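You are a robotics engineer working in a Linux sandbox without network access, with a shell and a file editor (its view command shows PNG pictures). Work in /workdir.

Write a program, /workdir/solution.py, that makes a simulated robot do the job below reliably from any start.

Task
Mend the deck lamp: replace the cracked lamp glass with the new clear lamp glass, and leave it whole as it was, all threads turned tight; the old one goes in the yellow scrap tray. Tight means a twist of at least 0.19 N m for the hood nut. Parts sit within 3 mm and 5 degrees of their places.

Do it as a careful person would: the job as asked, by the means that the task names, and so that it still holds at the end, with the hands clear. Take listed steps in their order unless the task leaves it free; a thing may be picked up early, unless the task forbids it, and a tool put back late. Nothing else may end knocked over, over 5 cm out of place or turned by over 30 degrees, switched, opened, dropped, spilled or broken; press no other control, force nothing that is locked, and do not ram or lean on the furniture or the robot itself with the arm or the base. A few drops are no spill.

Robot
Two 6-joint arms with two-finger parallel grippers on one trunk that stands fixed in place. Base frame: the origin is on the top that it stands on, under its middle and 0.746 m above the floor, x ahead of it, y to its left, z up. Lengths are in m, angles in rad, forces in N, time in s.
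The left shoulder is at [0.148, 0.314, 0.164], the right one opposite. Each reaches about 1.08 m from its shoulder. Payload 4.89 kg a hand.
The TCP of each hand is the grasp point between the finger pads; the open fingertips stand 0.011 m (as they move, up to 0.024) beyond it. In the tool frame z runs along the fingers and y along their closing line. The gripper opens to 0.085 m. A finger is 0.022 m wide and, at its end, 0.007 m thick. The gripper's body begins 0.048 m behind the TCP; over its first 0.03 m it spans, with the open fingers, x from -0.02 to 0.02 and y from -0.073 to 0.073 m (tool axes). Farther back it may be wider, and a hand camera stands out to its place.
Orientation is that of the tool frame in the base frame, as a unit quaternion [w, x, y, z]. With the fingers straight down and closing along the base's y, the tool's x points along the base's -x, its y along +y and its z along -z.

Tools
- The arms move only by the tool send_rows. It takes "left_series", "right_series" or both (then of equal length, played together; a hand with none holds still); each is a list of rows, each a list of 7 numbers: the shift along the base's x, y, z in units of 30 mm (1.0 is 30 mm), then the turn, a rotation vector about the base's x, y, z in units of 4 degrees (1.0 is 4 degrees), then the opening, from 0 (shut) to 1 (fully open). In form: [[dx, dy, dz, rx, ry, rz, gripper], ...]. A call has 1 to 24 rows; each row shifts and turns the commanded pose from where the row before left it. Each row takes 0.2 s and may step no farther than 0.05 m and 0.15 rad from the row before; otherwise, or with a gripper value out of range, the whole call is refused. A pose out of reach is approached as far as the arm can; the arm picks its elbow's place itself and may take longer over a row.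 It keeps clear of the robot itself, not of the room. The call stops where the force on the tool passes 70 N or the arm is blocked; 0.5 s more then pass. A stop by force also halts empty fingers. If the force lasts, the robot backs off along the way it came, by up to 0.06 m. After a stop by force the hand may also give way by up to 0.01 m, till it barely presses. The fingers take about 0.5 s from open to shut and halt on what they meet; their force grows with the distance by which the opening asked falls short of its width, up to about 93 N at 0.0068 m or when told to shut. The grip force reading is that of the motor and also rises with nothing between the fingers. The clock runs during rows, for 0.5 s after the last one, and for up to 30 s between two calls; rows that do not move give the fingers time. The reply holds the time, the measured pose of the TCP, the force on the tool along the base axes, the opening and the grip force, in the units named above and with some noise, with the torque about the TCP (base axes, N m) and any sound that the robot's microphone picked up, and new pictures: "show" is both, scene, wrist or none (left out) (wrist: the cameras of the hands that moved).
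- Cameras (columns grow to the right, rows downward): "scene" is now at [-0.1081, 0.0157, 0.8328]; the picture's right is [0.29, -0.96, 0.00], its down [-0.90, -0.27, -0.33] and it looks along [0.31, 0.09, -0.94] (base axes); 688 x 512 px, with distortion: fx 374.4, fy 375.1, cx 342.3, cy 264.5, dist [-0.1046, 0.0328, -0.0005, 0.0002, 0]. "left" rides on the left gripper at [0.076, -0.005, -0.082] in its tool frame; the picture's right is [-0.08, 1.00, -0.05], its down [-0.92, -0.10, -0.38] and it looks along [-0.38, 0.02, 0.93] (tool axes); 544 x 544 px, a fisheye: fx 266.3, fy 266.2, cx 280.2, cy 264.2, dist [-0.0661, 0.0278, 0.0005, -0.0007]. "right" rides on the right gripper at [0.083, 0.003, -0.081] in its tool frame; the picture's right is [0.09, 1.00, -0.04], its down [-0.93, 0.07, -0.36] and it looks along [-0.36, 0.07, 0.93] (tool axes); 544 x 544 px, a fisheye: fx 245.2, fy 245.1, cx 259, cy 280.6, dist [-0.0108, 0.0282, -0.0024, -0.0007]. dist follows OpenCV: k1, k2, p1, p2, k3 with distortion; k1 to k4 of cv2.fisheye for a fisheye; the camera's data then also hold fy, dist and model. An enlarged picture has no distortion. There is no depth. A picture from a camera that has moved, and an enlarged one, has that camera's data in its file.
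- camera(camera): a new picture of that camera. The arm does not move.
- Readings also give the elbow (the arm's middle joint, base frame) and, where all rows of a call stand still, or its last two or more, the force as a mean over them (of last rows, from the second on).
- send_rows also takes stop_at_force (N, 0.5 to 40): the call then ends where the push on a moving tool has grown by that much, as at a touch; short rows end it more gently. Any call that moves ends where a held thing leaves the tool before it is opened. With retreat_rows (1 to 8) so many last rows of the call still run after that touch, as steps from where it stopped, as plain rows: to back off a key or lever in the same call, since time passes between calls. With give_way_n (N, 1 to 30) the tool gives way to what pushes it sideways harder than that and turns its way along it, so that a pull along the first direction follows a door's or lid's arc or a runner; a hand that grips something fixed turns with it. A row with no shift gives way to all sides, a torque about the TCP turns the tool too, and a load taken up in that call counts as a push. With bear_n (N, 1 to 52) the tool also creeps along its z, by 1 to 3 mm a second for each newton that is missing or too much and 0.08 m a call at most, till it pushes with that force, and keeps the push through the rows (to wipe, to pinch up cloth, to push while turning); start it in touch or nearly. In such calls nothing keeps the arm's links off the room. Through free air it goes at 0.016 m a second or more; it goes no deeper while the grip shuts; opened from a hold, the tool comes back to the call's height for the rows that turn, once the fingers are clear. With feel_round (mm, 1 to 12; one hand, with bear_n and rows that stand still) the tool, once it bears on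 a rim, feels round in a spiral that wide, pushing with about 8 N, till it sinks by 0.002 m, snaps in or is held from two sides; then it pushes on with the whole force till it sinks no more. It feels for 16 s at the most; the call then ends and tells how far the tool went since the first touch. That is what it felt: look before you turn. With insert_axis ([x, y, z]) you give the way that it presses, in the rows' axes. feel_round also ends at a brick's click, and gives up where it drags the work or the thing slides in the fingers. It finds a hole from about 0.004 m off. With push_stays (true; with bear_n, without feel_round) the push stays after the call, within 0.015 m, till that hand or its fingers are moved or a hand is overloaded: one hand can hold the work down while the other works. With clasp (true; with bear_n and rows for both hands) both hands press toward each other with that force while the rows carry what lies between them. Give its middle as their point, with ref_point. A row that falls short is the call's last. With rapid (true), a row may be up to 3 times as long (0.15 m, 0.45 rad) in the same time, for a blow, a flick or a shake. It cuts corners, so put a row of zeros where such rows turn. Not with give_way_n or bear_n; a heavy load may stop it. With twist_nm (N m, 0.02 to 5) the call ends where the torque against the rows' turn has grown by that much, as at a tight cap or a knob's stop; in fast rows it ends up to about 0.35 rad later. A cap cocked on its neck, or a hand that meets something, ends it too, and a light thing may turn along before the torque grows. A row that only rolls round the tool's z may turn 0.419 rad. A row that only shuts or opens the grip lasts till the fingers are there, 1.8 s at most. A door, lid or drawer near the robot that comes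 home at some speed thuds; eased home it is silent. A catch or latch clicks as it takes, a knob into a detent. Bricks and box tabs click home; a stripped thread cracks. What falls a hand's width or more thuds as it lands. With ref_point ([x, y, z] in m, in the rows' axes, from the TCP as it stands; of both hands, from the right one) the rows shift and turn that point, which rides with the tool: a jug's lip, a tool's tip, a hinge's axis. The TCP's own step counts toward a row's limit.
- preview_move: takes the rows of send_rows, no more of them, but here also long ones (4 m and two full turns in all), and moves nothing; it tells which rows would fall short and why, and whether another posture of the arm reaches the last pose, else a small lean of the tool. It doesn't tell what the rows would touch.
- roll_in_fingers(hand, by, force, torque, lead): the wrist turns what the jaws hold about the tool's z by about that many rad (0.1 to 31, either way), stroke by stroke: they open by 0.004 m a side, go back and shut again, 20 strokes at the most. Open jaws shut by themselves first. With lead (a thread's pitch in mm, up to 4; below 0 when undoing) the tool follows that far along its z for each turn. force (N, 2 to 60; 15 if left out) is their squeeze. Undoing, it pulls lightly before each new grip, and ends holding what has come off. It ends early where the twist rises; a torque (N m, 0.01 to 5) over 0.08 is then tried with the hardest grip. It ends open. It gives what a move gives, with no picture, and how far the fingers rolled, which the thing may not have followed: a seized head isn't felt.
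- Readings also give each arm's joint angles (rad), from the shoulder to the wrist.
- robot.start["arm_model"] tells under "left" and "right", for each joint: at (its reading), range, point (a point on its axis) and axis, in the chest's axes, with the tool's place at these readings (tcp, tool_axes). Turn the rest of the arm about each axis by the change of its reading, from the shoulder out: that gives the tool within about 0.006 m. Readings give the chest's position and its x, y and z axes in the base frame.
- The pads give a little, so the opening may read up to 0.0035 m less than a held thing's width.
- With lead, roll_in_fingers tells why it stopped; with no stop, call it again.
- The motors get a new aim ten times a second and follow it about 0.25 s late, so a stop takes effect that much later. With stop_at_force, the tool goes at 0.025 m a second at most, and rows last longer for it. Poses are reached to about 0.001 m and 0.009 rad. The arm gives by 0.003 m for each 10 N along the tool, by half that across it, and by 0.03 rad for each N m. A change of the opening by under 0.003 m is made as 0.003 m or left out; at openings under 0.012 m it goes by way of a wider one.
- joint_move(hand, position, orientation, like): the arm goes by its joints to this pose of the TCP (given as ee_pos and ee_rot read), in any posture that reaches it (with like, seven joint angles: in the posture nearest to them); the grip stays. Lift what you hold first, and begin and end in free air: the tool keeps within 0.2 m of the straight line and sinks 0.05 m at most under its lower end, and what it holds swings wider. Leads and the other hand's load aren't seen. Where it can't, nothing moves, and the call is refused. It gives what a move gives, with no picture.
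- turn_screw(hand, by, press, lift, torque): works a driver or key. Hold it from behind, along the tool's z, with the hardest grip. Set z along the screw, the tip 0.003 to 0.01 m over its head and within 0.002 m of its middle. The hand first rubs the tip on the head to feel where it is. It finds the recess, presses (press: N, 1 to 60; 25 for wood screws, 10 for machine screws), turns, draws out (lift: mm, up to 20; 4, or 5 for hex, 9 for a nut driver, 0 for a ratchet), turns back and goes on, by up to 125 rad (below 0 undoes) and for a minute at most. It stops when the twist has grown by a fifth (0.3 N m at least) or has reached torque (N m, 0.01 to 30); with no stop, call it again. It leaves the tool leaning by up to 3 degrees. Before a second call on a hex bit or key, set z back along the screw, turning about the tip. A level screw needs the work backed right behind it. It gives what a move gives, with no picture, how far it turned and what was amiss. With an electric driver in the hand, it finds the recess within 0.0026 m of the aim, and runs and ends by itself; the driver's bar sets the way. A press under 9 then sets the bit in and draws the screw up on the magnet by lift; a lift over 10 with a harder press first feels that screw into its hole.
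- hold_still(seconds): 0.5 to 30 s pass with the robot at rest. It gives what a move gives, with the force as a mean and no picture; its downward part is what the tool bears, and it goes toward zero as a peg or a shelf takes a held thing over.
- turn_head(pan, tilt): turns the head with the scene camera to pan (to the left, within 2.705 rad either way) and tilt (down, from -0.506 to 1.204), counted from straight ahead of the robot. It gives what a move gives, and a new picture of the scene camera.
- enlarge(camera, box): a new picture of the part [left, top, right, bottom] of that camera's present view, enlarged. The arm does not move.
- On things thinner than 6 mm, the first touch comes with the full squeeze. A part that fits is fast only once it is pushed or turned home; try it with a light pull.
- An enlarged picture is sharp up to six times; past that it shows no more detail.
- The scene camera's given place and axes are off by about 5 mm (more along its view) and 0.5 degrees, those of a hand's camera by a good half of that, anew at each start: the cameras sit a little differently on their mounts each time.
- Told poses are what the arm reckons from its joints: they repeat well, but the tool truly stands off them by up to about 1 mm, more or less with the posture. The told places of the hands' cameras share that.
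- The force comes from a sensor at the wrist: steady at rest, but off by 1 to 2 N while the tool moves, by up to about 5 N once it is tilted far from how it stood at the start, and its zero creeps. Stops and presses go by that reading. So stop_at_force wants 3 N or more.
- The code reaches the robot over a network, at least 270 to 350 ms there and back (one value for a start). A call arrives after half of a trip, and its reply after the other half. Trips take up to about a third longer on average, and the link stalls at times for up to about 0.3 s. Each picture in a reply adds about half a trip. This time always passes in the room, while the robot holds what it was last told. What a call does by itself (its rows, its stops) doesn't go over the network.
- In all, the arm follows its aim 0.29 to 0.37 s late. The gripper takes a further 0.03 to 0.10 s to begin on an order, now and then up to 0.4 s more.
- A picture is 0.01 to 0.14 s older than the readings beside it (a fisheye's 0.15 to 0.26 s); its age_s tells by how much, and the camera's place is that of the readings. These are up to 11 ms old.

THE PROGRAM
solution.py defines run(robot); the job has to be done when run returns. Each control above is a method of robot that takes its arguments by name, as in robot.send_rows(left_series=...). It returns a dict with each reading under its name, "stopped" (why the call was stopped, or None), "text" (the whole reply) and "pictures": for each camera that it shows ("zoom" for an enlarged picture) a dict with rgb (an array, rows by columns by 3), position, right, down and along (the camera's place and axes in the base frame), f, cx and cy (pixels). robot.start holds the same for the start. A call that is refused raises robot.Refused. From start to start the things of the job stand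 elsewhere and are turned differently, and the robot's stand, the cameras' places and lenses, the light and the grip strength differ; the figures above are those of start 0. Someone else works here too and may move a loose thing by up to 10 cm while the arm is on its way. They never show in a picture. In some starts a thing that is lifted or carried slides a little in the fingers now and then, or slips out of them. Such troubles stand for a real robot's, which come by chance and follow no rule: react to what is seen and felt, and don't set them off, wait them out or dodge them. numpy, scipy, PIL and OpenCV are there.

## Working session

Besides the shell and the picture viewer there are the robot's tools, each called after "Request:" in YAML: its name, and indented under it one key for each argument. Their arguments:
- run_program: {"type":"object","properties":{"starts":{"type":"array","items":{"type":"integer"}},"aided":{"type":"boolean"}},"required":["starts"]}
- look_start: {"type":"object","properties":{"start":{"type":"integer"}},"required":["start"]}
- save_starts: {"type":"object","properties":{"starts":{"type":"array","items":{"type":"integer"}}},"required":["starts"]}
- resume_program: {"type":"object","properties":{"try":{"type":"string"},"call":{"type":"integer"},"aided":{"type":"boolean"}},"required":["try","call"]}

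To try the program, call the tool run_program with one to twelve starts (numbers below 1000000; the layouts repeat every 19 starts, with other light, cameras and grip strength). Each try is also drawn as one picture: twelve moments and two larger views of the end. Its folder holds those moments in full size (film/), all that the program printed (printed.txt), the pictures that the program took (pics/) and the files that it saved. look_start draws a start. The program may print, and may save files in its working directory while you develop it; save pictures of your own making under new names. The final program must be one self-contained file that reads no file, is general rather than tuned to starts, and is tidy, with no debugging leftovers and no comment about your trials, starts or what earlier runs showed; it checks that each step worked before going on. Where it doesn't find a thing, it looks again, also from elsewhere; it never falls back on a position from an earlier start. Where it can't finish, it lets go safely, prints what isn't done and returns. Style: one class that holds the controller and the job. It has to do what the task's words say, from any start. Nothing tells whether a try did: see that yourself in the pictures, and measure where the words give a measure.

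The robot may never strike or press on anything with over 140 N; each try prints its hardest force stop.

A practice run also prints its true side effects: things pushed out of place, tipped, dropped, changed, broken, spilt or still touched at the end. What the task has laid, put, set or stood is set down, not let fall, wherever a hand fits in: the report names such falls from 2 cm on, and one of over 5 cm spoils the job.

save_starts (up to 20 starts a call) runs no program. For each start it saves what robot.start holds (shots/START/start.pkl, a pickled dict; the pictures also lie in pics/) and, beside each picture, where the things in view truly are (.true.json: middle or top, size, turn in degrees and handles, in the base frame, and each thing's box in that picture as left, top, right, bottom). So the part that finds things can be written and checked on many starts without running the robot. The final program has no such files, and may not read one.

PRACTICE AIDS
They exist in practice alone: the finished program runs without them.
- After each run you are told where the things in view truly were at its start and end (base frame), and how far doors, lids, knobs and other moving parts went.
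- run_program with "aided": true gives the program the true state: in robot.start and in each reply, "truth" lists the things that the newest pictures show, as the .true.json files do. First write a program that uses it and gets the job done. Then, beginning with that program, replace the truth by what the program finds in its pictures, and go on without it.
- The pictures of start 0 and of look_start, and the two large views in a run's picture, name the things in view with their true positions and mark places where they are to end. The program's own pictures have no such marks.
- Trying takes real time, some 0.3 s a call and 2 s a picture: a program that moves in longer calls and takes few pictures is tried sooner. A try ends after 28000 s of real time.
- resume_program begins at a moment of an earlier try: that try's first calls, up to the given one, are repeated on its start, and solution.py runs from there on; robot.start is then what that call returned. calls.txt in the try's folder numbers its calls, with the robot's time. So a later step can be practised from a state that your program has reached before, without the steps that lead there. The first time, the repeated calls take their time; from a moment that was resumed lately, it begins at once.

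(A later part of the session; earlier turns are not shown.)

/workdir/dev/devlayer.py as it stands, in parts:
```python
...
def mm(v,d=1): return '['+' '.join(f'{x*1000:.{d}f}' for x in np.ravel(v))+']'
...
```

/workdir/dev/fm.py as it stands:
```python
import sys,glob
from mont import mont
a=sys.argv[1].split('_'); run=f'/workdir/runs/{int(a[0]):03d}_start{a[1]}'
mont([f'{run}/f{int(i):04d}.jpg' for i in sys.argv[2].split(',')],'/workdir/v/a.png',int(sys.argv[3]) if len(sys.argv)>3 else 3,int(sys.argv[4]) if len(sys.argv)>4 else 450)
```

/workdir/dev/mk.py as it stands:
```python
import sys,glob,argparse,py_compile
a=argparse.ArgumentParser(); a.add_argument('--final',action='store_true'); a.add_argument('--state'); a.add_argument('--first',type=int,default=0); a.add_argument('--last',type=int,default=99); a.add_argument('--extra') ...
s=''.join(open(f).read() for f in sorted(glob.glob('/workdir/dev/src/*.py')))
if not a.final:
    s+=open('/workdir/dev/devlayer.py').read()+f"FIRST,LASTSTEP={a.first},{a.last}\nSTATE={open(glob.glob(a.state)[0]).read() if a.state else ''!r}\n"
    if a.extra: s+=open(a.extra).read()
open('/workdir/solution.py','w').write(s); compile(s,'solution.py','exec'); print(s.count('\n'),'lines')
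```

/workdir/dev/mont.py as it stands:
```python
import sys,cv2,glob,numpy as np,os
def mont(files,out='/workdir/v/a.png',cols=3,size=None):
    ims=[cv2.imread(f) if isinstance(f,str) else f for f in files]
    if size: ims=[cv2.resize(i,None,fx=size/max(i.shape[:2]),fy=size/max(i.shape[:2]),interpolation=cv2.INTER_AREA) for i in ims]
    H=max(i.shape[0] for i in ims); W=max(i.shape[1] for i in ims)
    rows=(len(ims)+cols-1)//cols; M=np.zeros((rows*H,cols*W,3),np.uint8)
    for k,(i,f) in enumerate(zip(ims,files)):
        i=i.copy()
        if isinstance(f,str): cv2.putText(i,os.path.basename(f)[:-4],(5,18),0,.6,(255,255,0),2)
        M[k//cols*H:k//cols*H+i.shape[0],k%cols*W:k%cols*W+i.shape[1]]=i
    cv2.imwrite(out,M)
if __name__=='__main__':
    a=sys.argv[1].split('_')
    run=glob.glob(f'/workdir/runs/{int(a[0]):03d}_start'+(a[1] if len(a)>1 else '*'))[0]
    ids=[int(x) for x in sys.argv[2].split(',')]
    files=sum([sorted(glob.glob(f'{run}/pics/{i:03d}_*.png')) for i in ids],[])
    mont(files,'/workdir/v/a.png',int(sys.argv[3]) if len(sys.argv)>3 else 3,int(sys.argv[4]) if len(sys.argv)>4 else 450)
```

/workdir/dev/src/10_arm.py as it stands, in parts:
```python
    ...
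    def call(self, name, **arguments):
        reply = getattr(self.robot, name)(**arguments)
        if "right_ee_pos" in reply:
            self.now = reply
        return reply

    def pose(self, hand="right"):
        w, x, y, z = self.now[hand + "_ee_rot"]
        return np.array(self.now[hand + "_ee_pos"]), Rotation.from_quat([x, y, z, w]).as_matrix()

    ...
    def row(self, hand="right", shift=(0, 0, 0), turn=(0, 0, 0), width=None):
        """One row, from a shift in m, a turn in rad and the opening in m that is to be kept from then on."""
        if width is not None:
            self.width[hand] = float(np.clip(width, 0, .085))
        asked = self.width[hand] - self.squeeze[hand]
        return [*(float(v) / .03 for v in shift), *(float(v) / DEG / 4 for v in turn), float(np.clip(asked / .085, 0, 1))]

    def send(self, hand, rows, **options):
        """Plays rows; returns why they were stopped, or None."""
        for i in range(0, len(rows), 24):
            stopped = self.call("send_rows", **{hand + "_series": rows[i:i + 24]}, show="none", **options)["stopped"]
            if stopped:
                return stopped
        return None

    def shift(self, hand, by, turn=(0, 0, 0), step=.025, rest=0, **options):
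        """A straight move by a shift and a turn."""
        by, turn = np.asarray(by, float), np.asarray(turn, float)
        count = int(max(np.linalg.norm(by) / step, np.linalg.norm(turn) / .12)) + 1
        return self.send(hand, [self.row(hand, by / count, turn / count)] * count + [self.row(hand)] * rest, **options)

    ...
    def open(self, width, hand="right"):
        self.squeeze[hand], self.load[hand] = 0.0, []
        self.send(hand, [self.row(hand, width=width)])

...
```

```bash
cd /workdir/dev; cut -c1-190 ../runs/024_start10/log.txt | sed -n '/=== 6/,$p' | grep -v -E 'unscrew.(open|stroke)|settle' | grep -v '^    '
cat > e2.py <<'E'
def extra(self):
    self.shift('right',[-.15,0,.05],[0,0,1.0],rest=2)
    out=[]; cmd=self.pose()[0]; rng=np.random.default_rng(1); R0=self.pose()[1]
    def go(tag,shifts):
        nonlocal cmd
        self.send('right',[self.row(shift=s) for s in shifts]); cmd=cmd+np.sum(shifts,0); p,R=self.pose()
        out.append(f'{tag} {mm(shifts[-1])} err {mm(p-cmd)} {np.degrees(Rotation.from_matrix(R@R0.T).as_rotvec()).round(2)}')
    for i in range(8): go('zero',[np.zeros(3)])
    for i in range(10): go('tiny',[np.array([.0002,0,0])])
    for i in range(8): go('one',[rng.choice([-1,1],3)*.005])
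    for i in range(8): go('z',[np.array([0,0,.006*(-1)**i])])
    for i in range(8): go('slowz',[np.array([0,0,.0015*(-1)**i])]*6)
    for i in range(6): go('big',[rng.choice([-1,1],3)*.015]*2)
    for i in range(5):
        self.call('hold_still',seconds=.5); out.append(f'hold {mm(self.pose()[0]-cmd)}')
    open('out.txt','w').write('\n'.join(out))
E
python3 mk.py --last 0 --extra e2.py
```

```text
=== 6 take off the left nut
103 [245] unscrew.surround.open r p[295.6 -257.3 53.9] y89.5 [0.5 0.5] F[ 0.1 -0.5 -0.3] T-0.01 w38.4 g0 
104 [250] unscrew.surround.travel r p[155.9 87.0 178.6] y84.8 [-0.  -0.2] F[ 0.  -0.4  0.4] T0.01 w38.4 g0 
105   FIND NUT r ok 0.78 [156.5 86.4 136.9] a[-5.5 0.0 0.0] s0.870 d[0.7 -0.3 0.3] err[-0.5 0.4 -0.1] y-96 t0
106 [252] unscrew.surround.travel r p[156.1 86.2 171.0] y84.3 [-0.  -0.2] F[-0.1 -0.1  0.4] T0.01 w38.4 g0 
107 [253] unscrew.surround.line.shift r p[157.2 86.2 151.2] y83.8 [0.  0.3] F[0.1 0.1 0.7] T0.01 w38.4 g0 
111   FIND NUT r ok 0.86 [156.8 86.6 136.1] a[-5.5 0.0 0.0] s0.870 d[0.3 0.2 -0.8] err[-0.2 0.6 -0.9] y-96 t0
112 [259] unscrew.hold_lamp.press.shift l p[95.3 65.8 60.5] y-98.5  F[-1.  -2.1 19.9] T0.05 w0.0 g33 
117   FIND NUT r ok 0.82 [156.8 86.4 137.2] a[-5.5 0.0 0.0] s0.870 d[0.0 -0.2 0.3] err[-0.2 -0.6 0.2] y-167 t0
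122   FIND NUT r ok 0.81 [156.8 86.3 138.1] a[-5.5 0.0 0.0] s0.870 d[0.0 -0.1 0.0] err[-0.2 0.3 0.1] y111 t0
127   FIND NUT r ok 0.83 [156.5 86.7 138.9] a[-5.5 0.0 0.0] s0.870 d[-0.4 0.4 0.0] err[-0.5 -0.3 -0.1] y34 t0
132   FIND NUT r ok 0.86 [156.0 88.1 139.7] a[-5.5 0.0 0.0] s0.870 d[-0.5 1.4 -0.0] err[-0.0 0.1 -0.3] y-38 t0
137   FIND NUT r ok 0.86 [155.3 89.5 140.3] a[-5.5 0.0 0.0] s0.870 d[-0.7 1.4 -0.2] err[0.3 -0.5 0.3] y-112 t0
142   FIND NUT r ok 0.86 [154.5 90.7 140.9] a[-5.5 0.0 0.0] s0.870 d[-0.8 1.3 -0.2] err[-0.5 -0.3 -0.1] y176 t0
147   FIND NUT r ok 0.83 [153.3 91.9 141.5] a[-5.5 0.0 0.0] s0.870 d[-1.2 1.2 -0.2] err[-0.7 -0.1 -0.5] y108 t0
152   FIND NUT r ok 0.86 [151.3 94.2 141.9] a[-5.5 0.0 0.0] s0.870 d[-1.9 2.3 -0.4] err[0.3 0.2 -0.1] y32 t0
157   FIND NUT r ok 0.86 [149.0 97.1 141.9] a[-5.5 0.0 0.0] s0.870 d[-2.3 2.9 -0.9] err[0.0 0.1 -0.1] y-26 t0
158 [409] unscrew r p[146.0 95.4 155.5] y83.7 [-0.8 -0.4] F[ 0.2 -0.5  0.5] T0.01 w31.9 g0 
159 [410] lift r p[147.9 95.5 155.8] y83.5 [-0.2 -0.1] F[5.1 0.2 0.6] T0.0 w22.3 g20 
160 [412] lift.shift r p[147.5 95.6 155.9] y83.5 [-0.2  0. ] F[ 2.6 -0.1  1. ] T0.01 w22.3 g20 stopped in row 2 (right hand): the force on the tool changed by as muc
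161 [413] lift.line.shift r p[147.0 95.5 155.9] y84.0 [-0.5 -0.3] F[3.  2.2 0.3] T0.01 w22.3 g20 
162 [414] lift.open r p[146.5 95.1 155.6] y84.0 [-0.5 -0.3] F[0.4 0.4 0.2] T0.01 w34.0 g0 
163 [415] unscrew.surround.open r p[146.5 95.1 155.6] y84.0 [-0.5 -0.3] F[-0.2 -0.   0.2] T0.01 w37.9 g0 
164 [417] unscrew.surround.travel r p[148.8 97.5 178.9] y68.1 [-0.1  0.2] F[-0.4 -0.1 -0.1] T0.0 w37.9 g0 
165   FIND NUT r ok 0.84 [147.0 97.9 142.0] a[-1.7 0.0 0.0] s0.870 d[-2.0 0.9 5.4] err[0.0 -0.1 -0.0] y-29 t0
166 [419] unscrew.surround.travel r p[146.8 98.1 176.1] y89.4 [-0.2  0.1] F[ 0.  -0.9  0.1] T0.01 w37.9 g0 
167 [421] unscrew.surround.line.shift r p[147.4 97.7 156.3] y89.2 [0.2 0.1] F[ 0.2 -0.3  0.5] T0.02 w37.9 g0 
171   FIND NUT r ok 0.87 [147.0 98.1 142.0] a[-1.7 0.0 0.0] s0.870 d[-0.1 0.1 0.0] err[-0.0 0.1 0.0] y-29 t0
172 [427] unscrew.hold_lamp.press.shift l p[93.5 67.0 60.3] y-98.7  F[ 0.1 -1.4 20.2] T0.04 w0.0 g34 
177   FIND NUT r ok 0.83 [147.3 98.0 141.8] a[-1.7 0.0 0.0] s0.870 d[0.4 -0.0 -0.3] err[0.3 0.0 -0.2] y-25 t0
178 [438] unscrew r p[147.4 97.9 156.6] y89.1 [-0.  -0.2] F[ 0.5 -0.4  0.5] T0.01 w31.9 g0 
179 [440] lift r p[147.4 97.9 156.6] y89.1 [-0.  -0.2] F[-0.1 -0.   0.3] T0.0 w22.8 g20 
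180 [441] lift.shift r p[147.0 97.7 165.0] y89.1 [-0.  -0.2] F[ 0.  -0.3 -0.5] T-0.01 w22.8 g20 
181 [442] lift.shift r p[147.3 97.8 177.0] y89.1 [-0.  -0.2] F[ 0.1  0.  -0.3] T0.0 w22.8 g21 
182 [448] lay_down.carry.travel r p[293.2 -266.5 85.6] y77.7 [ 0.1 -0.3] F[-0.4  0.   0.1] T0.01 w22.8 g20 
183 [450] lay_down.carry.travel r p[311.7 -320.1 52.6] y90.2 [-0.2 -0.4] F[0.1 0.  0. ] T0.02 w22.8 g20 
184   FIND NUT r ok 0.72 [311.5 -319.8 37.7] a[-89.8 0.3 -0.1] s0.870 d[-0.0 0.2 -0.0] err[0.5 0.2 -0.3] y-24 t0
185 [452] lay_down.lower.line.shift r p[311.7 -319.9 52.7] y90.1 [-0.2 -0.4] F[-0.1  0.1  0.1] T0.02 w22.8 g21 
186 [454] lay_down.lower.line.shift r p[312.5 -320.9 33.0] y89.6 [-0.8 -0.3] F[ 0.  -0.5 -0.1] T0.01 w22.8 g20 
190 [459] lay_down.lower.shift r p[312.0 -320.6 26.4] y90.1 [-0.3  0.2] F[-0.2 -0.3  0.8] T0.01 w22.8 g20 stopped in row 7 (right hand): the force on the tool changed by as muc
191 [461] lay_down.release.open r p[311.9 -320.6 26.3] y90.1 [-0.3  0.2] F[-0.1 -0.3  0.6] T0.01 w34.0 g0 
192 [462] lay_down.release.line.shift r p[311.6 -320.7 53.9] y90.1 [-0.2  0.1] F[ 0.4 -0.3  0.3] T0.0 w34.0 g0 
=== 7 take off the hood
193 [464] surround.open r p[311.5 -320.7 53.7] y90.1 [-0.3  0.2] F[ 0.2 -0.1  0.1] T-0.01 w48.0 g0 
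194 [469] surround.travel r p[146.1 38.5 209.1] y178.9 [ 0.2 -0.3] F[ 0.  -0.1  0.1] T-0.01 w48.0 g0 
195   FIND HOOD r ok 0.56 [154.8 44.8 124.1] a[7.7 0.0 0.0] s0.870 d[8.4 6.7 0.6] err[0.8 -0.2 0.2] y-82 t0
196 [471] surround.travel r p[155.6 44.1 202.8] y-172.3 [0.1 0.2] F[-0.2 -0.5  0.3] T0.03 w48.0 g0 
197 [473] surround.line.shift r p[154.5 45.0 168.7] y-172.2 [0.1 0.2] F[ 0.  -0.3  0.5] T0.01 w48.0 g0 
198   FIND HOOD r ok 0.57 [154.1 45.0 123.5] a[8.4 0.0 0.0] s0.870 d[-0.7 0.2 -0.6] err[0.1 0.0 -0.4] y-82 t0
199 [475] lift r p[154.5 45.0 169.0] y-172.2 [0.1 0.2] F[-0.2 -0.5  0.8] T0.0 w33.6 g17 
200 [477] lift.shift r p[154.6 45.1 188.8] y-172.2 [0.1 0.2] F[ 0.3 -0.4 -1.6] T0.0 w33.6 g17 
201 [479] lift.shift r p[154.6 45.0 200.5] y-172.2 [0.1 0.2] F[ 0.1  0.1 -1.3] T-0.01 w33.6 g17 
202 [485] lay_down.carry.travel r p[367.8 -290.2 130.2] y157.9 [-0.2 -0.1] F[-0.2 -0.1 -0.8] T0.01 w33.6 g17 
203 [486] lay_down.carry.travel r p[424.5 -304.0 81.9] y150.3 [-0.1  0.3] F[ 0.2 -0.2 -0.6] T0.0 w33.6 g17 
204   FIND HOOD r NONE 0.38 [424.8 -305.2 34.2] a[-27.3 1.7 -0.9] s0.870 d[0.8 -1.6 -2.2] err[0.8 -1.2 -0.7] y-115 t0
205   FIND HOOD r ok 0.61 [424.1 -304.0 34.7] a[-24.7 -0.1 0.4] s0.870 d[0.1 -0.4 -1.8] err[0.1 -0.0 -0.3] y-115 t0
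206 [490] lay_down.lower.line.shift r p[424.2 -304.0 82.1] y145.3 [0.4 0.2] F[-0.5 -0.3 -1.1] T0.01 w33.6 g17 
207 [491] lay_down.lower.line.shift r p[423.8 -304.1 64.7] y145.8 [0.3 0.3] F[ 0.  -0.2 -1. ] T0.01 w33.6 g17 
208 [494] lay_down.lower.shift r p[424.7 -304.4 58.5] y145.8 [0.3 0.2] F[-0.4 -0.3  0.8] T0.0 w33.6 g17 stopped in row 7 (right hand): the force on the tool changed by as muc
209 [495] lay_down.release.open r p[424.7 -304.3 58.4] y145.8 [0.3 0.2] F[-0.3 -0.2  0.5] T0.02 w43.9 g0 
210 [497] lay_down.release.line.shift r p[424.1 -304.4 98.2] y145.8 [0.3 0.2] F[-0.1  0.1  0. ] T-0.01 w43.9 g0 
=== 8 take off the cracked glass
211 [498] surround.open r p[424.1 -304.4 98.0] y145.8 [0.3 0.2] F[-0.4 -0.1  0. ] T-0.02 w67.2 g0 
212 [503] surround.travel r p[145.9 38.2 158.1] y89.1 [ 0.1 -0.4] F[ 0.2 -0.9  0.7] T0.01 w67.2 g0 
213   FIND GLASS r ok 0.82 [154.9 45.5 117.2] a[-0.9 0.0 0.0] s0.870 d[8.6 7.4 -0.2] err[-0.1 0.5 -0.8] y-81 t0
214 [505] surround.travel r p[155.4 46.1 152.0] y79.0 [-0.2  0.3] F[-0.6 -0.6 -0.2] T-0.01 w67.2 g0 
215 [508] surround.line.shift r p[155.1 45.3 113.3] y79.1 [0.2 0.1] F[-0.4 -0.2  0.5] T0.01 w67.2 g0 
216   FIND GLASS r ok 0.73 [155.0 45.3 117.4] a[-0.9 0.0 0.0] s0.870 d[0.1 -0.2 0.2] err[0.0 0.3 -0.6] y-81 t0
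217 [510] lift r p[155.0 45.2 113.7] y79.1 [0.2 0.1] F[-0.1 -0.3  1.1] T0.01 w52.4 g16 
218 [512] lift.shift r p[154.7 44.8 125.1] y79.1 [0.2 0.1] F[-0.1 -0.3 -1.4] T-0.02 w52.4 g20 
219 [514] lift.shift r p[155.0 44.7 170.0] y79.1 [0.2 0.1] F[ 0.  -0.5 -1.1] T-0.01 w52.4 g20 
Traceback (most recent call last):
  File "solution.py", line 1211, in run
  File "solution.py", line 1282, in run
  File "solution.py", line 1146, in remove
  File "solution.py", line 960, in bring
  File "solution.py", line 912, in lay_down
  File "solution.py", line 889, in tray_spot
RuntimeError: the tray is out of reach

220 [518] let_go.let_go.lift_hand.shift r p[154.8 45.4 121.4] y79.1 [0.3 0.2] F[-0.1 -0.4 -0.7] T0.0 w52.4 g21 stopped in row 15 (right hand): the force on the tool changed by as mu
221 [519] let_go.let_go.lift_hand.open r p[154.8 45.4 121.3] y79.1 [0.2 0.1] F[-0.1 -0.5  0. ] T0.0 w60.7 g0 
222 [522] let_go.let_go.lift_hand.shift r p[154.4 44.7 181.0] y79.1 [0.2 0.1] F[-0.6 -0.4 -0.1] T-0.02 w60.7 g0 
223 [525] let_go.let_go.let_lamp_go.shift l p[93.2 67.3 82.3] y-98.6  F[ 0.1 -1.   1.6] T0.03 w0.0 g34 
1307 lines
```

Request:
run_program:
  starts: [7]
  aided: true

```text
start 7: the program ran to its end; ended at 73 s after 54 calls; force stops 0; side effects: none; picture: runs/026_start7/film.png
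truly, at the start (base frame, m): clear lamp glass middle [0.075, 0.229, 0.033], turned -85.0 degrees; lamp hood middle [0.138, 0.04, 0.135], turned -94.0 degrees; hood nut middle [0.142, 0.094, 0.125], turned -94.0 degrees; hood nut middle [0.134, -0.014, 0.125], turned -94.0 degrees; cracked lamp glass middle [0.138, 0.04, 0.076], turned -94.0 degrees; yellow scrap tray top [0.057, -0.234, -0.001], turned -96.0 degrees
truly, at the end (base frame, m): clear lamp glass middle [0.075, 0.229, 0.033], turned -85.0 degrees; lamp hood middle [0.138, 0.04, 0.135], turned -94.0 degrees; hood nut middle [0.142, 0.094, 0.125], turned -94.0 degrees; hood nut middle [0.134, -0.014, 0.125], turned -94.0 degrees; cracked lamp glass middle [0.138, 0.04, 0.076], turned -94.0 degrees; yellow scrap tray top [0.057, -0.234, -0.001], turned -96.0 degrees
The lamp is mended and the cracked glass is in the tray.
```

```bash
cat /workdir/runs/026_start7/out.txt
```

```text
zero [0.0 0.0 0.0] err [0.1 0.0 0.0] [0. 0. 0.]
zero [0.0 0.0 0.0] err [0.1 -0.1 0.0] [0. 0. 0.]
zero [0.0 0.0 0.0] err [0.1 0.0 0.0] [0. 0. 0.]
zero [0.0 0.0 0.0] err [0.1 -0.1 0.0] [0. 0. 0.]
zero [0.0 0.0 0.0] err [0.1 0.0 0.0] [0. 0. 0.]
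zero [0.0 0.0 0.0] err [0.1 0.0 -0.1] [0. 0. 0.]
zero [0.0 0.0 0.0] err [0.1 0.0 0.0] [0. 0. 0.]
zero [0.0 0.0 0.0] err [0.1 0.0 -0.1] [0. 0. 0.]
tiny [0.2 0.0 0.0] err [-0.1 -0.1 0.0] [0. 0. 0.]
tiny [0.2 0.0 0.0] err [0.7 -0.7 -0.2] [0. 0. 0.]
tiny [0.2 0.0 0.0] err [0.5 -0.7 -0.2] [0. 0. 0.]
tiny [0.2 0.0 0.0] err [0.3 -0.7 -0.1] [0. 0. 0.]
tiny [0.2 0.0 0.0] err [0.1 -0.6 -0.2] [0. 0. 0.]
tiny [0.2 0.0 0.0] err [-0.1 -0.7 -0.2] [0. 0. 0.]
tiny [0.2 0.0 0.0] err [-0.3 -0.7 -0.2] [0. 0. 0.]
tiny [0.2 0.0 0.0] err [0.4 -1.1 -0.3] [0. 0. 0.]
tiny [0.2 0.0 0.0] err [0.1 -1.1 -0.3] [0. 0. 0.]
tiny [0.2 0.0 0.0] err [-0.1 -1.1 -0.3] [0. 0. 0.]
one [-5.0 5.0 5.0] err [0.5 -0.6 0.0] [0. 0. 0.]
one [5.0 -5.0 -5.0] err [0.3 -0.7 -0.2] [0.05 0.16 0.  ]
one [5.0 5.0 -5.0] err [0.1 -0.5 -0.3] [-0.05  0.1  -0.  ]
one [-5.0 5.0 -5.0] err [0.2 -1.0 0.0] [0. 0. 0.]
one [-5.0 5.0 -5.0] err [0.6 -0.3 -0.2] [0. 0. 0.]
one [-5.0 5.0 5.0] err [0.2 -0.7 -0.4] [0. 0. 0.]
one [-5.0 -5.0 5.0] err [0.3 -0.2 -0.2] [0. 0. 0.]
one [5.0 5.0 5.0] err [0.1 -0.4 0.3] [0. 0. 0.]
z [0.0 0.0 6.0] err [-0.1 -0.3 -0.5] [0. 0. 0.]
z [0.0 0.0 -6.0] err [0.1 -0.1 0.6] [0. 0. 0.]
z [0.0 0.0 6.0] err [-0.2 -0.4 0.1] [0. 0. 0.]
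z [0.0 0.0 -6.0] err [0.0 -0.4 0.1] [0. 0. 0.]
z [0.0 0.0 6.0] err [-0.1 -0.2 -0.3] [0. 0. 0.]
z [0.0 0.0 -6.0] err [0.4 -0.4 0.1] [0. 0. 0.]
z [0.0 0.0 6.0] err [0.0 -0.2 0.4] [0. 0. 0.]
z [0.0 0.0 -6.0] err [0.1 -0.3 0.0] [0. 0. 0.]
slowz [0.0 0.0 1.5] err [0.6 -0.8 0.2] [0. 0. 0.]
slowz [0.0 0.0 -1.5] err [0.8 -0.7 0.0] [0. 0. 0.]
slowz [0.0 0.0 1.5] err [0.7 -0.5 -0.1] [0. 0. 0.]
slowz [0.0 0.0 -1.5] err [0.6 -0.7 -0.1] [0. 0. 0.]
slowz [0.0 0.0 1.5] err [0.2 -0.4 0.2] [0. 0. 0.]
slowz [0.0 0.0 -1.5] err [0.5 -0.5 0.1] [0. 0. 0.]
slowz [0.0 0.0 1.5] err [0.1 -0.7 -0.4] [0. 0. 0.]
slowz [0.0 0.0 -1.5] err [0.3 -0.6 0.3] [0. 0. 0.]
big [15.0 -15.0 -15.0] err [0.3 -0.4 0.3] [0.15 0.21 0.  ]
big [15.0 -15.0 -15.0] err [0.1 -1.0 0.3] [0.15 0.21 0.  ]
big [-15.0 -15.0 15.0] err [0.7 -0.2 -0.2] [ 0.05 -0.1   0.  ]
big [-15.0 -15.0 -15.0] err [0.6 -0.4 0.0] [ 0.05 -0.1   0.  ]
big [15.0 -15.0 15.0] err [1.0 -0.2 -0.2] [0.1  0.05 0.  ]
big [-15.0 -15.0 15.0] err [0.3 -0.8 -0.3] [ 0.05 -0.1   0.  ]
hold [0.5 -0.6 -0.4]
hold [0.5 -0.6 -0.4]
hold [0.5 -0.6 -0.4]
hold [0.5 -0.6 -0.4]
hold [0.5 -0.6 -0.4]
```

```bash
cd /workdir/dev; cut -c1-190 ../runs/024_start10/log.txt | sed -n '/^112 /,/^158 /p'; python3 fm.py 24_10 117,157,204,205,195,198
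```

```text
112 [259] unscrew.hold_lamp.press.shift l p[95.3 65.8 60.5] y-98.5  F[-1.  -2.1 19.9] T0.05 w0.0 g33 
113 [263] unscrew.stroke r p[156.5 86.4 150.4] y132.4 [0.2 0.3] F[-0.1 -1.   2.6] T-0.01 w24.4 g29 
114 [268] unscrew.stroke r p[156.6 86.8 150.1] y131.9 [-0.1 -0.3] F[0.  0.2 0. ] T-0.01 w24.0 g20 
115 [272] unscrew.stroke r p[156.5 86.7 150.4] y132.0 [0.  0.1] F[-0.5 -0.3  0.1] T-0.01 w23.6 g20 
116 [274] unscrew.open r p[156.5 86.7 150.4] y132.1 [0.  0.1] F[-0.2 -0.2  0. ] T0.01 w32.9 g0 
117   FIND NUT r ok 0.82 [156.8 86.4 137.2] a[-5.5 0.0 0.0] s0.870 d[0.0 -0.2 0.3] err[-0.2 -0.6 0.2] y-167 t0
118 [279] unscrew.stroke r p[156.7 86.4 151.9] y132.0 [0.2 0.2] F[-0.6 -0.2 -0.3] T-0.02 w22.8 g20 
119 [283] unscrew.stroke r p[156.4 86.9 151.4] y132.5 [-0.3  0.1] F[-3.   4.1  0.2] T-0.02 w22.8 g18 
120 [288] unscrew.stroke r p[157.2 86.0 152.4] y131.9 [ 0.1 -0.4] F[-1.4  0.2  2.5] T-0.01 w22.8 g18 
121 [290] unscrew.open r p[157.3 86.2 151.2] y132.0 [ 0.1 -0.3] F[-0.2 -0.2  0.5] T0.01 w31.9 g0 
122   FIND NUT r ok 0.81 [156.8 86.3 138.1] a[-5.5 0.0 0.0] s0.870 d[0.0 -0.1 0.0] err[-0.2 0.3 0.1] y111 t0
123 [294] unscrew.stroke r p[157.4 85.9 152.8] y132.2 [ 0. -0.] F[0.4 0.3 0.4] T0.0 w22.8 g18 
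124 [300] unscrew.stroke r p[157.4 85.9 152.8] y132.4 [ 0.1 -0. ] F[ 3.  -0.9  2.3] T-0.02 w23.6 g20 
125 [304] unscrew.stroke r p[157.0 86.4 152.5] y131.7 [-0.   0.3] F[ 3.8 -1.2 -0.4] T-0.02 w24.0 g20 
126 [306] unscrew.open r p[156.8 86.4 152.4] y131.8 [-0.2  0.2] F[-0.  -0.  -0.3] T0.01 w32.4 g0 
127   FIND NUT r ok 0.83 [156.5 86.7 138.9] a[-5.5 0.0 0.0] s0.870 d[-0.4 0.4 0.0] err[-0.5 -0.3 -0.1] y34 t0
128 [311] unscrew.stroke r p[157.0 86.3 152.7] y131.7 [ 0.3 -0.4] F[ 3.  -3.2  0.5] T-0.01 w24.4 g20 
129 [316] unscrew.stroke r p[156.8 87.1 153.1] y132.2 [-0.1  0.4] F[ 5.6 -1.2  0.6] T-0.01 w24.4 g20 
130 [321] unscrew.stroke r p[157.2 86.8 153.4] y132.2 [ 0.1 -0.3] F[ 6.8 -0.4  0.3] T-0.03 w24.0 g20 
131 [323] unscrew.open r p[157.1 86.9 153.3] y132.5 [ 0.1 -0.3] F[0.  0.1 0.4] T0.0 w31.9 g0 
132   FIND NUT r ok 0.86 [156.0 88.1 139.7] a[-5.5 0.0 0.0] s0.870 d[-0.5 1.4 -0.0] err[-0.0 0.1 -0.3] y-38 t0
133 [328] unscrew.stroke r p[155.9 88.2 154.1] y131.9 [-0.2  0.2] F[ 6.5 -0.5  0. ] T-0.01 w22.8 g19 
134 [333] unscrew.stroke r p[156.4 87.8 154.3] y132.4 [ 0.2 -0.2] F[ 7.9 -1.6  2.4] T-0.02 w22.8 g19 
135 [338] unscrew.stroke r p[155.8 88.8 154.7] y132.2 [ 0. -0.] F[8.5 1.1 1.6] T0.0 w23.2 g19 
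136 [340] unscrew.open r p[155.8 88.8 154.7] y132.2 [ 0. -0.] F[-0.1  0.1  0.2] T-0.01 w32.4 g0 
137   FIND NUT r ok 0.86 [155.3 89.5 140.3] a[-5.5 0.0 0.0] s0.870 d[-0.7 1.4 -0.2] err[0.3 -0.5 0.3] y-112 t0
138 [345] unscrew.stroke r p[155.7 89.2 154.3] y132.5 [ 0. -0.] F[ 9.4 -0.2  2. ] T-0.04 w23.6 g20 
139 [350] unscrew.stroke r p[154.9 90.0 154.7] y132.0 [-0.1  0.3] F[8.3 2.7 1.2] T-0.04 w24.0 g20 
140 [355] unscrew.stroke r p[155.2 89.7 154.9] y131.8 [-0.  -0.1] F[7.2 4.8 0. ] T-0.03 w24.4 g20 
141 [356] unscrew.open r p[155.3 89.7 154.9] y131.9 [-0.1  0. ] F[-0.2  0.6  0.1] T0.0 w32.4 g0 
142   FIND NUT r ok 0.86 [154.5 90.7 140.9] a[-5.5 0.0 0.0] s0.870 d[-0.8 1.3 -0.2] err[-0.5 -0.3 -0.1] y176 t0
143 [361] unscrew.stroke r p[154.6 90.5 155.2] y132.2 [ 0.3 -0.1] F[ 9.  -0.1  1.3] T-0.03 w24.4 g20 
144 [366] unscrew.stroke r p[154.8 90.3 154.2] y132.2 [ 0. -0.] F[7.2 1.1 0.2] T-0.02 w24.0 g20 
145 [371] unscrew.stroke r p[154.4 90.7 156.5] y132.2 [ 0. -0.] F[ 9.4 -0.2  0.1] T-0.01 w22.8 g18 
146 [373] unscrew.open r p[154.5 90.8 156.5] y132.4 [-0.1  0. ] F[ 0.2 -0.2  0. ] T0.01 w31.9 g0 
147   FIND NUT r ok 0.83 [153.3 91.9 141.5] a[-5.5 0.0 0.0] s0.870 d[-1.2 1.2 -0.2] err[-0.7 -0.1 -0.5] y108 t0
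148 [378] unscrew.stroke r p[153.8 92.1 155.2] y131.6 [ 0.1 -0.2] F[ 9.2 -1.   0. ] T-0.02 w22.8 g19 
149 [383] unscrew.stroke r p[153.6 91.7 156.6] y132.4 [0.3 0.1] F[9.9 0.1 1.7] T-0.02 w23.2 g20 
150 [388] unscrew.stroke r p[153.2 92.0 155.7] y132.7 [-0.3  0.1] F[9.2 0.7 0.6] T-0.01 w24.0 g20 
151 [390] unscrew.open r p[153.4 92.0 155.7] y132.9 [-0.4  0.3] F[-0.  -0.2  0.1] T0.01 w33.1 g0 
152   FIND NUT r ok 0.86 [151.3 94.2 141.9] a[-5.5 0.0 0.0] s0.870 d[-1.9 2.3 -0.4] err[0.3 0.2 -0.1] y32 t0
153 [395] unscrew.stroke r p[150.9 94.6 155.6] y131.3 [ 0.4 -0.3] F[10.8  1.5  0.2] T-0.03 w24.4 g20 
154 [400] unscrew.stroke r p[151.6 94.5 157.0] y132.5 [-0.1  0. ] F[9.3 1.  0.6] T-0.02 w24.4 g21 
155 [405] unscrew.stroke r p[150.5 94.8 156.5] y132.4 [-0.2  0.3] F[7.8 5.5 0.1] T-0.01 w22.8 g17 
156 [406] unscrew.open r p[150.7 95.0 156.5] y132.5 [-0.2  0.3] F[ 0.1 -0.2 -0. ] T0.0 w31.9 g0 
157   FIND NUT r ok 0.86 [149.0 97.1 141.9] a[-5.5 0.0 0.0] s0.870 d[-2.3 2.9 -0.9] err[0.0 0.1 -0.1] y-26 t0
158 [409] unscrew r p[146.0 95.4 155.5] y83.7 [-0.8 -0.4] F[ 0.2 -0.5  0.5] T0.01 w31.9 g0 
```

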